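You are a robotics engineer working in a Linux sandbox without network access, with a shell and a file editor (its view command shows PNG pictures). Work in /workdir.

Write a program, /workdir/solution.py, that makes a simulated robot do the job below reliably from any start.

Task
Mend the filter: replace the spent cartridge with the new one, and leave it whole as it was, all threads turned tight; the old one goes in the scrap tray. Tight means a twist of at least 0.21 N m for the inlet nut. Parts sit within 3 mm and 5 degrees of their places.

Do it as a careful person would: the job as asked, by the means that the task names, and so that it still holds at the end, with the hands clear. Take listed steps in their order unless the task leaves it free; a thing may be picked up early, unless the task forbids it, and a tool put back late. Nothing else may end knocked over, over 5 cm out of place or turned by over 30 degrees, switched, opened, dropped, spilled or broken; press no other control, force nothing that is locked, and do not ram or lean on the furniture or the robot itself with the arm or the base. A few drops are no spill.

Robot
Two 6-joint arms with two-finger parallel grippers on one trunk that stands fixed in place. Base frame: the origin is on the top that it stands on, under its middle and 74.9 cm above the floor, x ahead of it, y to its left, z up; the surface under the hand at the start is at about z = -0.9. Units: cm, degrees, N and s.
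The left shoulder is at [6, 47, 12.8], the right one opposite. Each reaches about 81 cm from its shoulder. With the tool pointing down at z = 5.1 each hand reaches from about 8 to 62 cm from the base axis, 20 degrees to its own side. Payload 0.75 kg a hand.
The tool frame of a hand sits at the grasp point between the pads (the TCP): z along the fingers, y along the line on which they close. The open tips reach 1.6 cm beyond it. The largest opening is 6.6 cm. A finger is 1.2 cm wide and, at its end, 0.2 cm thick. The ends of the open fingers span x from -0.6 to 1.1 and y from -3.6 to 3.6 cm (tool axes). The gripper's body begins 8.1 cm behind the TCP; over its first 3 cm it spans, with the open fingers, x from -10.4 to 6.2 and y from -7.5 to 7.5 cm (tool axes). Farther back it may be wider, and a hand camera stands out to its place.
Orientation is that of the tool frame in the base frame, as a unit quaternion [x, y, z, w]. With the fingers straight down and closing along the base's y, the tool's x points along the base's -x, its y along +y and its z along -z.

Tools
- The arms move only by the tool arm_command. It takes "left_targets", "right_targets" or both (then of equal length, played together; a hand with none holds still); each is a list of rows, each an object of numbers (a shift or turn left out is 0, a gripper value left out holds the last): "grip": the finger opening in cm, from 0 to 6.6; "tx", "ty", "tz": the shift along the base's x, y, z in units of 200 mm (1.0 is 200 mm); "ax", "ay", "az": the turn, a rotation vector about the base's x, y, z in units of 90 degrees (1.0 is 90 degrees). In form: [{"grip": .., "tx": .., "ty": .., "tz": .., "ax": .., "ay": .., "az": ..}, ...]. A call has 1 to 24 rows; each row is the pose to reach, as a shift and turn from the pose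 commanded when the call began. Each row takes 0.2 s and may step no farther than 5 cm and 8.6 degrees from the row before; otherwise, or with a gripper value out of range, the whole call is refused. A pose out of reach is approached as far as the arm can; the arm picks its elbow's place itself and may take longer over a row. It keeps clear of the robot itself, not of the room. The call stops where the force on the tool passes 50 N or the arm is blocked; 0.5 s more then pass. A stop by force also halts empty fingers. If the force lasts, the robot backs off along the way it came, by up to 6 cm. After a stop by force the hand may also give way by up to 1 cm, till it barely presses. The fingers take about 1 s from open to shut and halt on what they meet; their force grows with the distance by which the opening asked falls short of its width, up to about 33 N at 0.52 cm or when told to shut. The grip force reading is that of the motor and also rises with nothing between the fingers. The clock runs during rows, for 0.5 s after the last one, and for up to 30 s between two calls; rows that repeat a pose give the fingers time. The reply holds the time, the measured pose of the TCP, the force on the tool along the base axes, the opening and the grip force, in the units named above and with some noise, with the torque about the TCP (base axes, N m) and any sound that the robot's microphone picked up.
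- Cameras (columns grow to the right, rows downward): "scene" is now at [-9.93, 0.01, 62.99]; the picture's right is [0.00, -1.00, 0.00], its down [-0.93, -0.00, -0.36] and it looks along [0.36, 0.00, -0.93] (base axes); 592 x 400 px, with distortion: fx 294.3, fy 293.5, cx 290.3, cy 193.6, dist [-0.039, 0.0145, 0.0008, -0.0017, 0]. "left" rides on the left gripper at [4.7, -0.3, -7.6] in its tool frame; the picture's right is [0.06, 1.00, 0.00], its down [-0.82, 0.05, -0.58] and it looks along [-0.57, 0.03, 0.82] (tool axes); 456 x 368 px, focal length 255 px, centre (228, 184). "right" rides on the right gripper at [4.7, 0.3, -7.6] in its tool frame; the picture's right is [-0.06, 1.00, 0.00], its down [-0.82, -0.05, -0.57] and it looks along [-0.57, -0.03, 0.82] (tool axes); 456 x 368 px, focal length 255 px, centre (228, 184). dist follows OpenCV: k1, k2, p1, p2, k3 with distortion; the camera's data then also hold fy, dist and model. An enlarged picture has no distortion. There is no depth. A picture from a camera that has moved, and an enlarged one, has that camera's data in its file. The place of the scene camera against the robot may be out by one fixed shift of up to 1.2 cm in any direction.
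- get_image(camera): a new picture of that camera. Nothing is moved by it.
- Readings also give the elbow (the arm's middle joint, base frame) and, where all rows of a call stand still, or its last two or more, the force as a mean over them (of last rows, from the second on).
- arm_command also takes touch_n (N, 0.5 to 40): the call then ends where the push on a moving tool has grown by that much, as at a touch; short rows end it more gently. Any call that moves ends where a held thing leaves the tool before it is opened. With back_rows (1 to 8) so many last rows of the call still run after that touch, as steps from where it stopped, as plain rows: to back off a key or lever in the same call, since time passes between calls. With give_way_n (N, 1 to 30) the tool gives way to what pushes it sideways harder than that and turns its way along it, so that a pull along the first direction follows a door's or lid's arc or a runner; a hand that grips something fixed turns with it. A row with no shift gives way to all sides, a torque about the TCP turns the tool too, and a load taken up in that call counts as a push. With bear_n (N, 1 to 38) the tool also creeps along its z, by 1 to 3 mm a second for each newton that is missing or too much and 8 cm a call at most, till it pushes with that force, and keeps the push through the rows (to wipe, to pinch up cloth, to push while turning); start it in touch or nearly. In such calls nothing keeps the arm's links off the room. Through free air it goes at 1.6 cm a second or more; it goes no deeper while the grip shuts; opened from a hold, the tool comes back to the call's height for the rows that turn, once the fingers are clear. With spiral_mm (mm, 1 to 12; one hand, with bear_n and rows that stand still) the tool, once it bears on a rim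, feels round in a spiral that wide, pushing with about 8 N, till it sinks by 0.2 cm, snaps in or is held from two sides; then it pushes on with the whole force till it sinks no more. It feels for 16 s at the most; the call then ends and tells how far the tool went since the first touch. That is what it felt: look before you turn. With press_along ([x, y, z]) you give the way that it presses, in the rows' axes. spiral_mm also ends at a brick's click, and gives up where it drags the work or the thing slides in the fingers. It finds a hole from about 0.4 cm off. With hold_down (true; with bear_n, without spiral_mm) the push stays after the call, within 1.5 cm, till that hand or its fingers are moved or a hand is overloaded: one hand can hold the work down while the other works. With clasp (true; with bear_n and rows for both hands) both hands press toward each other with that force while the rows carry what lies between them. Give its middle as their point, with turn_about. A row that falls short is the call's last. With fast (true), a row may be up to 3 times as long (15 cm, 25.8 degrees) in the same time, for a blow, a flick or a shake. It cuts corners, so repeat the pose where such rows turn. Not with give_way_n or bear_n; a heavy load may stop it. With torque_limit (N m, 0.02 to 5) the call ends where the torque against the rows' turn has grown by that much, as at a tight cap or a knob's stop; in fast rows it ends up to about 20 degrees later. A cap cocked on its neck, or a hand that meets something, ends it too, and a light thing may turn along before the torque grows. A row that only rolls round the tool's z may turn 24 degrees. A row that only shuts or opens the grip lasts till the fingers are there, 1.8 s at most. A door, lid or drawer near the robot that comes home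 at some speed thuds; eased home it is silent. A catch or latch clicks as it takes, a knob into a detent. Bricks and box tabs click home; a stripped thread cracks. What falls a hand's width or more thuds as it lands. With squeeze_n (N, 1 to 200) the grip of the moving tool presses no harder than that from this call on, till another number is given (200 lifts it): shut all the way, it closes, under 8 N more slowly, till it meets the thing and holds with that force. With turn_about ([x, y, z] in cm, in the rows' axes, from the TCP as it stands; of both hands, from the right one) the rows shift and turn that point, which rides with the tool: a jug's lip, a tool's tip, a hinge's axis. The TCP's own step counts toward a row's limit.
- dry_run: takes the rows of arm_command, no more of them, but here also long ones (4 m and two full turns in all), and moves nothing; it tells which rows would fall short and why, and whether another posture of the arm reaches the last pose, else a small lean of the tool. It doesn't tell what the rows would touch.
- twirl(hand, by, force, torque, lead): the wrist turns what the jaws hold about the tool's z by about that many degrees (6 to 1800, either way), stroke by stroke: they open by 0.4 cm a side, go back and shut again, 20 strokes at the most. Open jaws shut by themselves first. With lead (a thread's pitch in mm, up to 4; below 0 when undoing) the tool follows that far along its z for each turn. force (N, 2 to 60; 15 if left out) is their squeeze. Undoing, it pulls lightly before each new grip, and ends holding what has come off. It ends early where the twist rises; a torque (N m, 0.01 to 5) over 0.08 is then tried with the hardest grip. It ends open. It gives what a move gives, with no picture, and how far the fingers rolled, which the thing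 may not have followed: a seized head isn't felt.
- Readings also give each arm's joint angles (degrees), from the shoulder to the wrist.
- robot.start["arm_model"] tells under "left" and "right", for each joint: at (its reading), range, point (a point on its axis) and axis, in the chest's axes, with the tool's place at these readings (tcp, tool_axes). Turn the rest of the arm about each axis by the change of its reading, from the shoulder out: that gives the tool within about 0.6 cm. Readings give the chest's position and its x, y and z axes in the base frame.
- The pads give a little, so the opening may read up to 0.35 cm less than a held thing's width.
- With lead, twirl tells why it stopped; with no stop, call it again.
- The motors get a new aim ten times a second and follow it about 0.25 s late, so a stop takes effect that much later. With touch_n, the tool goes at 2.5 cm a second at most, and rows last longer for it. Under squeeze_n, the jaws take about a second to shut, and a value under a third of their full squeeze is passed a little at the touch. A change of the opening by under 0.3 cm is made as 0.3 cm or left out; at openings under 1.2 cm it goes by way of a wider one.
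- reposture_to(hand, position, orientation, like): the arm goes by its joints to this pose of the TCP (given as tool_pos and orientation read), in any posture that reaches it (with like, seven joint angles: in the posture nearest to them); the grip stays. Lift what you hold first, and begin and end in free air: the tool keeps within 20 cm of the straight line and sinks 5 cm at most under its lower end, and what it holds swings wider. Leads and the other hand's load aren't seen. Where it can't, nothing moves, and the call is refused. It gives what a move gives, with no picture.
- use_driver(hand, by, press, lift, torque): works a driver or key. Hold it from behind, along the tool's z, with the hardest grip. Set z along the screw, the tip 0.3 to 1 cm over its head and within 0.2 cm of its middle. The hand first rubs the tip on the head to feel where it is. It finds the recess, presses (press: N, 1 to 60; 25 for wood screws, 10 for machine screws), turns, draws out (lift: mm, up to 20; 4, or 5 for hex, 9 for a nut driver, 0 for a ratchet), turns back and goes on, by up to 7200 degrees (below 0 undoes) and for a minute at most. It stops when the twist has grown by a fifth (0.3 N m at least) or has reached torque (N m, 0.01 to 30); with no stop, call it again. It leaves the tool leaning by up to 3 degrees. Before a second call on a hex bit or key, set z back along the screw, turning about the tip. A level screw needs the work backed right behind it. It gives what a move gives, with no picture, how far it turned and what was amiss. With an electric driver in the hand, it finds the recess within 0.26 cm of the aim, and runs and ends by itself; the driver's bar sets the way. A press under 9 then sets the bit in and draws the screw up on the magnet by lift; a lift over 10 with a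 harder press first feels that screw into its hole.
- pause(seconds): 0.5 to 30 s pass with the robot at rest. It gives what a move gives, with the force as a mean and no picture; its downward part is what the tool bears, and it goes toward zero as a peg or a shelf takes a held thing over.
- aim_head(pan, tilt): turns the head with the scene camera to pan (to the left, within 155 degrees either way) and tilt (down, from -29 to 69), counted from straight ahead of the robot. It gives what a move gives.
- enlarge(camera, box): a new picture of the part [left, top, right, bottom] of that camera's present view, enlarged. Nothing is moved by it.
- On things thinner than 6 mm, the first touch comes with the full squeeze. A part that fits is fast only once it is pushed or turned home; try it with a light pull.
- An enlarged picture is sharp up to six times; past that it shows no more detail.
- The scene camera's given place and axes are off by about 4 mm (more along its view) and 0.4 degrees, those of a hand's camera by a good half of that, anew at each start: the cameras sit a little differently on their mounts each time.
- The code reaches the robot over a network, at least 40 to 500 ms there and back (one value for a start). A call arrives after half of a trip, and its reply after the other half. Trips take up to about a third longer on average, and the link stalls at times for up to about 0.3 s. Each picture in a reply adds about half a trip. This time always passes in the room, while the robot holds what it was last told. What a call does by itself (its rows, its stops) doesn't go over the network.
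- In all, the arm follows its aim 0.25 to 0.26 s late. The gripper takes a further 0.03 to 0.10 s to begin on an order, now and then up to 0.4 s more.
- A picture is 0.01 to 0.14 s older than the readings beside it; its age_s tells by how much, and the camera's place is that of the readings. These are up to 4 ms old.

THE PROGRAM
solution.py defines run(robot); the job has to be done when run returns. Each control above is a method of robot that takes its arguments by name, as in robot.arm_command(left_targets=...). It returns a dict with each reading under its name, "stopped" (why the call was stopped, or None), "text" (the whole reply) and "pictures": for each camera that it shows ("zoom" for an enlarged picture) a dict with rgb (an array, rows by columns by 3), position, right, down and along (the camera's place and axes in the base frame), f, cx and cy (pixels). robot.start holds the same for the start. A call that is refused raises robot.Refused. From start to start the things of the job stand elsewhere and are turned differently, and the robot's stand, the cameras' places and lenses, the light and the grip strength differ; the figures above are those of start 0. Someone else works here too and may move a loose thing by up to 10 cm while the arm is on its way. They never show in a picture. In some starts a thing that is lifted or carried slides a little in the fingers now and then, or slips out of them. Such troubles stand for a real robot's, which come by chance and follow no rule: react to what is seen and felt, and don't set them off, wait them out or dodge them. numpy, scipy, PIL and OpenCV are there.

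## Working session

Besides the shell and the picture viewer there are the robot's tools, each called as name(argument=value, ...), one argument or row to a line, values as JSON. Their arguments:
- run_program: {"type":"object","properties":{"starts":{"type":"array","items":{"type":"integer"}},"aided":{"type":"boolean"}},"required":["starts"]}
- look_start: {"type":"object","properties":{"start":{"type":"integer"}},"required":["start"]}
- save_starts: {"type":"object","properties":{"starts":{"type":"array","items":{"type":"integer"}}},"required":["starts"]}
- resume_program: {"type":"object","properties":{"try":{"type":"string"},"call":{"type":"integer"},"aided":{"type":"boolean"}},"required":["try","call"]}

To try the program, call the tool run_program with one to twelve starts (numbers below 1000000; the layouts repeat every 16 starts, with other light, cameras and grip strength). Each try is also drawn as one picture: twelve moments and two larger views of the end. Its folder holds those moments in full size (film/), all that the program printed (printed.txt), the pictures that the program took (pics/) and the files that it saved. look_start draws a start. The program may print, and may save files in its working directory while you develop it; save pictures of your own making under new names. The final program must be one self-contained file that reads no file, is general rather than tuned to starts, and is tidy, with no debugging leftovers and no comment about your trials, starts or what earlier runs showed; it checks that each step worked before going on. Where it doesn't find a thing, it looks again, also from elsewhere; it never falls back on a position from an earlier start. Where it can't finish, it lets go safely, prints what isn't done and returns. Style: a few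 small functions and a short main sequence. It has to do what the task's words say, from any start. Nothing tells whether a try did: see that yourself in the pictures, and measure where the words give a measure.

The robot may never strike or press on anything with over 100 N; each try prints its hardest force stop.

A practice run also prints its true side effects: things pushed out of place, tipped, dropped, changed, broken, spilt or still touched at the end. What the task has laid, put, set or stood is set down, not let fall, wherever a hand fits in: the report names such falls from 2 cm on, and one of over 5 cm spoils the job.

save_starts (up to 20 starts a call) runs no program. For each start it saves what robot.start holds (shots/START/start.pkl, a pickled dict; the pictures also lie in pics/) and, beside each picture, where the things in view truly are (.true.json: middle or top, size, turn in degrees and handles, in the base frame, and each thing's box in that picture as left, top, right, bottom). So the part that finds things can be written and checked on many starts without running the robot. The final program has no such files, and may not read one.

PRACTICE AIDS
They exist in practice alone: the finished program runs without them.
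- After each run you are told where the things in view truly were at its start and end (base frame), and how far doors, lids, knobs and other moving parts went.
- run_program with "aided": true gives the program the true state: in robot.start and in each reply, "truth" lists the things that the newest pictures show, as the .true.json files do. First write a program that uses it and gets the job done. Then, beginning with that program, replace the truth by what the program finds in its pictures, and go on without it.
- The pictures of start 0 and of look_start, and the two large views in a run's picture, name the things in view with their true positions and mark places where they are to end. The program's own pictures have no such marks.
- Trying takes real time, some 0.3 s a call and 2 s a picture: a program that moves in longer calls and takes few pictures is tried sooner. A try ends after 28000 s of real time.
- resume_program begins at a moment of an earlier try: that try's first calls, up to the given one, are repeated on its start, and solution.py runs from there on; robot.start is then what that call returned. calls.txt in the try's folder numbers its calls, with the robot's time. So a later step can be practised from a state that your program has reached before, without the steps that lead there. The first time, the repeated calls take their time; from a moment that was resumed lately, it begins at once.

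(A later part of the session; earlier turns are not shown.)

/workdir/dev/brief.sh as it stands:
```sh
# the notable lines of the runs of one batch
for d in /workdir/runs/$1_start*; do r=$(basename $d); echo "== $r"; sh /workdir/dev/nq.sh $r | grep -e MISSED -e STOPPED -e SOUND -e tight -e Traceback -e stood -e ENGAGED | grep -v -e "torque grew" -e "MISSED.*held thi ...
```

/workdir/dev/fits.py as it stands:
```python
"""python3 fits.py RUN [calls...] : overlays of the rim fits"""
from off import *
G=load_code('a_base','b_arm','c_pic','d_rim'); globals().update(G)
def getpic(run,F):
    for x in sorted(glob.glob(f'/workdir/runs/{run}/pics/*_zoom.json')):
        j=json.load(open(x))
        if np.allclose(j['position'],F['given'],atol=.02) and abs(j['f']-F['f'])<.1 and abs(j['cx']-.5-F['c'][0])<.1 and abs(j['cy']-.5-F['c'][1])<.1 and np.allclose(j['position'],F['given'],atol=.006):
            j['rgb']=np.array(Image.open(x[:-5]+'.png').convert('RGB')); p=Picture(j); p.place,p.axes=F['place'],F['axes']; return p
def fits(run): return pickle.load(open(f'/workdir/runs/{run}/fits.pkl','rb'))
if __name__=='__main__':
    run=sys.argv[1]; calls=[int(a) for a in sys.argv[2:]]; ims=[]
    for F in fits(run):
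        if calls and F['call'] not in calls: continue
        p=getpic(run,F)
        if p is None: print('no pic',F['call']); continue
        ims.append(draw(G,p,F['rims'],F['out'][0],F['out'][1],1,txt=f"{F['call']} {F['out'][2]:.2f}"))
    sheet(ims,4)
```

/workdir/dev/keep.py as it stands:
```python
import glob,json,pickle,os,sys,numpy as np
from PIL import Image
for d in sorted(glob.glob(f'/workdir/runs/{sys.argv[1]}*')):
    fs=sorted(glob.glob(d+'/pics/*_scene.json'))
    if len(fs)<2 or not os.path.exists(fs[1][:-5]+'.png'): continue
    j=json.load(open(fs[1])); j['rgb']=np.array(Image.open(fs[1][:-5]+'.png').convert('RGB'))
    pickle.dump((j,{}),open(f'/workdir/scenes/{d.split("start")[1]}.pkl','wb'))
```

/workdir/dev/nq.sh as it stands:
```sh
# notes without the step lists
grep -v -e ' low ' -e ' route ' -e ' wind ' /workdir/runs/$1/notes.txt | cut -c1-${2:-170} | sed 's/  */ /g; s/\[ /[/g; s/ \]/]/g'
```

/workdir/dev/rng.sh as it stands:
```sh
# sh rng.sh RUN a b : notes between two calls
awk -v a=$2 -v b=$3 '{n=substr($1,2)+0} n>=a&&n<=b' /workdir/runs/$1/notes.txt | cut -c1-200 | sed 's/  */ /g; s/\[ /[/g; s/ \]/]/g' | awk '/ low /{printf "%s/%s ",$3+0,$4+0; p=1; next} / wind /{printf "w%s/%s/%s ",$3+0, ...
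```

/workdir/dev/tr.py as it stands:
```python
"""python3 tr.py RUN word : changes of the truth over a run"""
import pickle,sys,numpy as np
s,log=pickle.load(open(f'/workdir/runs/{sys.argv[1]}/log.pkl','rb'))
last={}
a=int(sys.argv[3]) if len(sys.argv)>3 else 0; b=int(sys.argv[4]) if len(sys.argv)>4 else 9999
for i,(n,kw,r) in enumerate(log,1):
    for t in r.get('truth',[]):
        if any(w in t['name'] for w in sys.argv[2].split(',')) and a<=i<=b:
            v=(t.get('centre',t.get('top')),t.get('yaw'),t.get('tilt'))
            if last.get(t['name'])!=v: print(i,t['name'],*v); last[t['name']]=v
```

run_program(
  starts=[144,145,146,147,148,149,150,151,152,154,155,156],
  aided=true,
)

```text
start 144: the program ran to its end; ended at 1140 s after 612 calls; force stops 0; side effects: none; picture: runs/044_start144/film.png
truly, at the start (base frame, cm): new cartridge middle [9.6, -3.0, 0.9], turned 155.0 degrees; filter housing middle [9.9, 11.0, 7.5], turned -100.0 degrees; inlet nut middle [9.9, 11.0, 13.3], turned -94.0 degrees; scrap top [1.1, -23.0, -0.5], turned -100.0 degrees
truly, at the end (base frame, cm): filter housing middle [10.0, 11.0, 7.5], turned -100.0 degrees; inlet nut middle [9.9, 11.0, 13.2], turned 55.0 degrees; spent cartridge middle [1.0, -22.5, 1.3], turned -129.0 degrees; scrap top [1.1, -22.9, -0.5], turned -100.0 degrees
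The filter is mended.

start 145: the program ran to its end; ended at 1024 s after 567 calls; force stops 0; side effects: none; picture: runs/044_start145/film.png
truly, at the start (base frame, cm): new cartridge middle [8.6, -9.6, 1.2], turned -152.0 degrees; filter housing middle [17.4, 9.0, 7.8], turned -94.0 degrees; inlet nut middle [17.4, 9.0, 13.7], turned 126.0 degrees; scrap top [12.0, -25.8, -0.2], turned -94.0 degrees; leaflet middle [44.8, 6.5, 13.4], turned -114.0 degrees; scrap tray middle [12.0, -25.8, 1.1], turned -94.0 degrees
truly, at the end (base frame, cm): filter housing middle [17.3, 9.0, 7.8], turned -93.0 degrees; inlet nut middle [17.4, 9.0, 13.4], turned -160.0 degrees; spent cartridge middle [11.3, -25.8, 1.6], turned -141.0 degrees; scrap top [12.0, -25.8, -0.2], turned -94.0 degrees; scrap tray middle [12.0, -25.8, 1.1], turned -94.0 degrees
The filter is mended.

start 146: the program ran to its end; ended at 1087 s after 663 calls; force stops 0; side effects: none; picture: runs/044_start146/film.png
truly, at the start (base frame, cm): new cartridge middle [9.3, -7.4, 1.3], turned -179.0 degrees; filter housing middle [12.4, 10.3, 8.2], turned -90.0 degrees; inlet nut middle [12.4, 10.3, 14.2], turned -90.0 degrees; scrap top [9.2, -24.6, -0.2], turned -90.0 degrees; leaflet middle [33.6, 14.0, 13.4], turned -75.0 degrees; scrap tray middle [9.2, -24.6, 1.2], turned -90.0 degrees
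truly, at the end (base frame, cm): filter housing middle [12.4, 10.3, 8.2], turned -89.0 degrees; inlet nut middle [12.4, 10.3, 14.2], turned 143.0 degrees; spent cartridge middle [9.0, -25.0, 1.7], turned -167.0 degrees; scrap top [9.2, -24.6, -0.2], turned -90.0 degrees; leaflet middle [33.6, 14.0, 13.4], turned -75.0 degrees; scrap tray middle [9.2, -24.6, 1.2], turned -90.0 degrees
The filter is mended.

start 147: the program ran to its end; ended at 1011 s after 554 calls; force stops 0; side effects: none; picture: runs/044_start147/film.png
truly, at the start (base frame, cm): new cartridge middle [16.7, -8.2, 1.0], turned 142.0 degrees; filter housing middle [14.4, 8.7, 7.7], turned -99.0 degrees; inlet nut middle [14.4, 8.7, 13.5], turned 56.0 degrees; scrap top [5.8, -25.4, -0.5], turned -99.0 degrees; leaflet middle [44.2, 17.0, 11.6], turned -104.0 degrees; scrap tray middle [5.8, -25.4, 0.8], turned -99.0 degrees
truly, at the end (base frame, cm): filter housing middle [14.4, 8.7, 7.7], turned -101.0 degrees; inlet nut middle [14.4, 8.7, 13.4], turned 111.0 degrees; spent cartridge middle [6.3, -24.9, 1.3], turned -147.0 degrees; scrap top [5.8, -25.3, -0.5], turned -99.0 degrees; leaflet middle [44.2, 17.0, 11.6], turned -104.0 degrees; scrap tray middle [5.8, -25.3, 0.8], turned -99.0 degrees
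The filter is mended.

start 148: the program ran to its end; ended at 1086 s after 621 calls; force stops 0; side effects: none; picture: runs/044_start148/film.png
truly, at the start (base frame, cm): new cartridge middle [8.3, -9.4, 1.8], turned 59.0 degrees; filter housing middle [10.7, 9.0, 8.7], turned -96.0 degrees; inlet nut middle [10.7, 9.0, 14.9], turned -139.0 degrees; scrap top [4.3, -25.5, 0.4], turned -96.0 degrees; leaflet middle [35.3, -0.8, 13.3], turned -84.0 degrees; scrap tray middle [4.3, -25.5, 1.8], turned -96.0 degrees
truly, at the end (base frame, cm): filter housing middle [10.7, 9.0, 8.7], turned -96.0 degrees; inlet nut middle [10.7, 9.0, 14.6], turned 94.0 degrees; spent cartridge middle [4.0, -24.6, 2.2], turned -116.0 degrees; scrap top [4.3, -25.5, 0.4], turned -96.0 degrees; scrap tray middle [4.3, -25.5, 1.8], turned -96.0 degrees
The filter is mended.

start 149: the program ran to its end; ended at 963 s after 599 calls; force stops 0; side effects: none; picture: runs/044_start149/film.png
truly, at the start (base frame, cm): new cartridge middle [27.8, 7.3, 0.9], turned -83.0 degrees; filter housing middle [19.8, 11.9, 7.6], turned -93.0 degrees; inlet nut middle [19.8, 11.9, 13.7], turned 64.0 degrees; scrap top [15.2, -22.9, -0.6], turned -93.0 degrees; leaflet middle [43.9, -2.3, 11.5], turned -89.0 degrees; scrap tray middle [15.2, -22.9, 0.7], turned -93.0 degrees
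truly, at the end (base frame, cm): new cartridge middle [19.8, 12.0, 5.8], turned -110.0 degrees; filter housing middle [19.8, 12.0, 7.6], turned -99.0 degrees; inlet nut middle [19.8, 11.9, 13.5], turned -46.0 degrees; spent cartridge middle [14.1, -22.7, 1.3], turned -142.0 degrees; scrap top [15.2, -22.9, -0.6], turned -93.0 degrees; scrap tray middle [15.2, -22.9, 0.7], turned -93.0 degrees
The filter is mended.

start 150: the program ran to its end; ended at 1070 s after 619 calls; force stops 0; side effects: none; picture: runs/044_start150/film.png
truly, at the start (base frame, cm): new cartridge middle [12.8, -8.5, 1.2], turned -123.0 degrees; filter housing middle [12.6, 12.6, 8.2], turned -100.0 degrees; inlet nut middle [12.6, 12.6, 14.5], turned -37.0 degrees; scrap top [3.7, -21.4, -0.3], turned -100.0 degrees; leaflet middle [39.3, 14.1, 12.4], turned -118.0 degrees
truly, at the end (base frame, cm): filter housing middle [12.6, 12.6, 8.2], turned -101.0 degrees; inlet nut middle [12.6, 12.6, 14.2], turned -43.0 degrees; spent cartridge middle [3.7, -20.8, 1.6], turned -134.0 degrees; scrap top [3.7, -21.4, -0.3], turned -100.0 degrees; leaflet middle [39.3, 14.1, 12.4], turned -118.0 degrees; scrap tray middle [3.7, -21.4, 1.0], turned -100.0 degrees
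The filter is mended.

start 151: the program ran to its end; ended at 775 s after 444 calls; force stops 0; side effects: none; picture: runs/044_start151/film.png
truly, at the start (base frame, cm): new cartridge middle [23.7, 7.1, 1.7], turned -136.0 degrees; filter housing middle [13.4, 8.3, 8.6], turned -78.0 degrees; inlet nut middle [13.4, 8.3, 14.6], turned 46.0 degrees; scrap top [22.2, -12.8, 0.3], turned -163.0 degrees; leaflet middle [45.1, 18.4, 13.7], turned -73.0 degrees; scrap tray middle [22.2, -12.8, 1.5], turned -163.0 degrees
truly, at the end (base frame, cm): outlet screen middle [13.3, 8.3, 4.4], turned -78.0 degrees; new cartridge middle [13.4, 8.4, 6.8], turned 167.0 degrees; mineral bead cup middle [13.3, 8.3, 9.6], turned -84.0 degrees; sediment pad middle [13.4, 8.4, 11.1], turned -74.0 degrees; inlet screen middle [27.8, 31.6, 2.1], turned -119.0 degrees; filter housing middle [2.1, 19.9, 4.6], turned -98.0 degrees; inlet nut middle [17.9, 23.8, 1.2], turned 147.0 degrees; spent cartridge middle [22.0, -12.3, 2.1], turned -95.0 degrees; scrap top [22.2, -12.8, 0.3], turned -163.0 degrees; leaflet middle [45.1, 18.4, 13.7], turned -73.0 degrees; scrap tray middle [22.2, -12.8, 1.5], turned -163.0 degrees
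Stopped, as a ring of the pile is lost. Not done: pile of rings fitted to the filter; housing fitted to the filter; inlet nut fitted to the filter

start 152: the program ran to its end; ended at 989 s after 607 calls; force stops 0; side effects: none; picture: runs/044_start152/film.png
truly, at the start (base frame, cm): new cartridge middle [17.5, 6.9, 1.8], turned -60.0 degrees; filter housing middle [13.8, -11.4, 8.8], turned 100.0 degrees; inlet nut middle [13.8, -11.4, 14.8], turned 40.0 degrees; scrap top [10.4, 23.6, 0.4], turned 100.0 degrees; scrap tray middle [10.4, 23.6, 1.7], turned 100.0 degrees
truly, at the end (base frame, cm): filter housing middle [13.8, -11.3, 8.8], turned 105.0 degrees; inlet nut middle [13.8, -11.4, 14.7], turned -81.0 degrees; spent cartridge middle [10.1, 23.1, 2.2], turned 148.0 degrees; scrap top [10.4, 23.6, 0.4], turned 100.0 degrees; scrap tray middle [10.4, 23.6, 1.7], turned 100.0 degrees
The filter is mended.

start 154: the program ran to its end; ended at 1067 s after 585 calls; force stops 0; side effects: none; picture: runs/044_start154/film.png
truly, at the start (base frame, cm): new cartridge middle [11.0, 4.1, 1.1], turned 127.0 degrees; filter housing middle [20.3, 10.6, 7.7], turned -96.0 degrees; inlet nut middle [20.3, 10.6, 13.4], turned 51.0 degrees; scrap top [7.6, -17.1, -0.2], turned 76.0 degrees; leaflet middle [39.9, -4.1, 12.5], turned -98.0 degrees; scrap tray middle [7.6, -17.1, 1.1], turned 76.0 degrees
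truly, at the end (base frame, cm): filter housing middle [20.3, 10.5, 7.7], turned -95.0 degrees; inlet nut middle [20.3, 10.6, 13.3], turned -34.0 degrees; spent cartridge middle [7.7, -16.9, 1.5], turned -116.0 degrees; scrap top [7.6, -17.1, -0.2], turned 76.0 degrees
The filter is mended.

start 155: the program ran to its end; ended at 1064 s after 623 calls; force stops 0; side effects: none; picture: runs/044_start155/film.png
truly, at the start (base frame, cm): new cartridge middle [15.0, -9.4, 1.2], turned 27.0 degrees; filter housing middle [11.9, 10.8, 7.9], turned -85.0 degrees; inlet nut middle [11.9, 10.8, 13.8], turned 128.0 degrees; scrap top [12.2, -24.3, -0.2], turned -85.0 degrees; leaflet middle [35.8, 9.7, 12.8], turned -75.0 degrees; scrap tray middle [12.2, -24.3, 1.1], turned -85.0 degrees
truly, at the end (base frame, cm): filter housing middle [12.0, 10.8, 7.9], turned -84.0 degrees; inlet nut middle [11.9, 10.8, 13.7], turned 165.0 degrees; spent cartridge middle [12.1, -24.1, 1.6], turned -154.0 degrees; scrap top [12.2, -24.3, -0.2], turned -85.0 degrees; scrap tray middle [12.2, -24.3, 1.1], turned -85.0 degrees; leaflet middle [35.8, 9.7, 12.8], turned -75.0 degrees
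The filter is mended.

start 156: the program ran to its end; ended at 1292 s after 772 calls; force stops 0; side effects: none; picture: runs/044_start156/film.png
truly, at the start (base frame, cm): new cartridge middle [-4.9, -14.2, 0.9], turned 50.0 degrees; filter housing middle [5.1, 9.0, 7.7], turned -93.0 degrees; inlet nut middle [5.1, 9.0, 13.5], turned -93.0 degrees; scrap top [0.4, -25.8, -0.5], turned -93.0 degrees; leaflet middle [24.5, 9.2, 12.8], turned -102.0 degrees; scrap tray middle [0.4, -25.8, 0.8], turned -93.0 degrees
truly, at the end (base frame, cm): filter housing middle [5.2, 8.9, 7.7], turned -93.0 degrees; inlet nut middle [5.1, 9.0, 13.5], turned -65.0 degrees; spent cartridge middle [0.5, -25.5, 1.3], turned -124.0 degrees; scrap top [0.4, -25.8, -0.5], turned -93.0 degrees; leaflet middle [24.5, 9.2, 12.8], turned -102.0 degrees
The filter is mended.
```

```bash
cd /workdir/dev; python3 keep.py 044; sh brief.sh 044
```

```text
== 044_start144
[603] tight [0.52]
== 044_start145
[558] tight [0.31 0.25 0.2 0.19 0.4 0.52]
== 044_start146
[654] tight [0.6]
== 044_start147
[545] tight [0.12 0.2 0.3 0.52]
== 044_start148
[612] tight [0.38 0.32 0.28 0.21 0.2 0.18 0.32 0.38 0.51]
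== 044_start149
[590] tight [0.42 0.45]
== 044_start150
[610] tight [0.19 0.13 0.19 0.26 0.37 0.51]
== 044_start151
[382] MISSED the pile of rings slid in the fingers
== 044_start152
[598] tight [0.52]
== 044_start154
[576] tight [0.19 0.12 0.18 0.29 0.38 0.44 0.47]
== 044_start155
[614] tight [0.13 0.17 0.26 0.38 0.44 0.56]
== 044_start156
[763] tight [0.37 0.36 0.27 0.22 0.08 0.13 0.21 0.3 0.4 0.43 0.48]
```

```bash
cd /workdir/dev; sh rng.sh 044_start151 350 445 | grep -v "spot [hsi]"; for w in "inlet screen" sediment bead; do python3 tr.py 044_start151 "$w" 355 402 | sed 's/[a-z][a-z ]*//' | tr '\n' ';'; echo; done; python3 fits.py 044_start151 $(seq 356 366) $(seq 385 402)
```

```text
[354] spot pile of rings 1.20 [26.49 20.04 3.73] [0.43 0.08 -0.18] 1.47
[355] plan pile of rings [7.77 0.01] left [26.06 19.96 2.11 0. 0. 0.] [13.58 8.53 10.92 0. 0. 0.] True
[357] look pile of rings [26.06 19.95 3.93] [0. -0.01 0.02] 1.61
[360] grasp pile of rings [0.13 0.1 -0.25 0.01 0.05 -0.21] 4.26 4.37
[362] in hand pile of rings [-0.1 -0.08 1.06] [0.37 -13.42 1.56] 1.39 [0.23] 4.29
4.2/-0.07 3.2/-0.19 3.8/-0.03 6.1/-0.01 12.4/0.27 
[370] sweep -150.00 30.00 3.40 3.19
[382] MISSED the pile of rings slid in the fingers
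[390] spot pile of rings 1.20 [26.27 20. 2.9] [0.21 0.06 -1.03] 0.93
[394] spot pile of rings 1.20 [26.25 19.99 2.93] [0.18 0.05 -0.99] 0.93
[394] plan pile of rings [7.77 0.01] left [26.06 19.95 2.13 0. 0. 0.] [13.58 8.53 10.92 0. 0. 0.] True
[396] look pile of rings [25.86 20.04 3.19] [-0.21 0.09 -0.74] 0.86
[400] grasp pile of rings [-0.21 0.06 0.15 0.28 0.17 0.27] 4.18 4.37
[402] in hand pile of rings [-0.18 0.05 0.18] [1.35 -0.58 0.01] 0.97 [0.12] 4.16
[405] in hand pile of rings [0.01 -0.02 0.01] [-0.59 -0.02 -0.01] 0.97 [0.48] 4.16
3.7/-0.04 4/0.04 3.4/-0.09 3.4/0 2.8/-0.06 4.1/-0.07 3.7/0.01 5.5/-0.03 3.4/-0.03 3.2/-0.01 4.4/-0.09 3.2/0 3.5/-0.13 4.3/-0.07 4.1/-0.03 4.7/0.02 1.4/-0.1 4.4/-0.04 3.5/-0.02 3.3/-0.09 3.8/-0.07 3.9/0 4.1/0.03 3.7/0.11 3.9/0.01 3.2/-0.06 9.7/0.16 
[436] thread pile of rings [0.01 0.08 -7.95 -0.44 -0.27 -0.06] -1.37
[440] look pile of rings [13.56 8.59 11.88] [-0.03 -0.01 0.08] 0.70
[441] seated pile of rings [-0.02 0.06 -0.84]
[444] cpu 25.55
355 [25.9, 19.8, 3.5] -52.0 0;360 [26.1, 19.9, 3.5] -52.0 0;361 [26.0, 19.7, 5.7] -52.0 14;363 [25.9, 19.8, 5.2] -52.0 14;364 [25.9, 19.8, 4.8] -52.0 14;365 [25.8, 19.8, 4.4] -52.0 14;366 [25.8, 19.8, 4.3] -52.0 14;367 [25.8, 19.7, 4.0] -52.0 14;368 [25.9, 19.6, 4.0] -52.0 14;370 [25.3, 19.2, 3.8] -52.0 9;371 [24.7, 19.3, 3.2] -52.0 44;372 [27.0, 30.2, 2.1] -119.0 90;373 [27.8, 31.6, 2.1] -119.0 90;
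355 [25.9, 19.8, 2.4] -52.0 0;360 [26.1, 19.9, 2.4] -52.0 0;361 [26.1, 19.8, 4.7] -52.0 14;363 [26.0, 19.9, 4.1] -52.0 14;364 [26.0, 19.9, 3.8] -52.0 14;365 [25.9, 19.9, 3.4] -52.0 14;366 [25.9, 19.9, 3.2] -52.0 14;367 [26.0, 19.8, 2.9] -52.0 14;368 [26.0, 19.6, 2.9] -52.0 14;370 [25.5, 19.3, 2.8] -52.0 9;371 [26.8, 20.3, 3.4] -53.0 32;372 [25.9, 19.7, 2.4] -51.0 0;375 [26.0, 19.9, 2.4] -49.0 0;378 [25.9, 19.8, 2.4] -48.0 0;381 [25.8, 19.8, 2.4] -48.0 0;382 [25.8, 19.8, 2.4] -47.0 0;400 [25.7, 19.7, 2.4] -47.0 0;401 [25.9, 19.9, 4.9] -47.0 1;
355 [25.9, 19.8, 0.9] -52.0 0;360 [26.1, 19.9, 0.9] -52.0 0;361 [25.9, 19.7, 0.9] -52.0 0;368 [26.0, 19.5, 0.9] -52.0 0;370 [25.5, 19.1, 1.2] -52.0 9;371 [26.2, 19.4, 0.9] -59.0 0;372 [26.2, 19.3, 0.9] -59.0 0;375 [26.4, 19.8, 0.9] -58.0 0;376 [26.4, 19.7, 0.9] -58.0 0;378 [26.2, 19.5, 0.9] -58.0 0;381 [25.7, 19.6, 0.9] -58.0 0;382 [25.7, 19.5, 0.9] -57.0 0;400 [25.8, 19.6, 0.9] -57.0 0;401 [26.0, 19.7, 3.4] -57.0 1;
```

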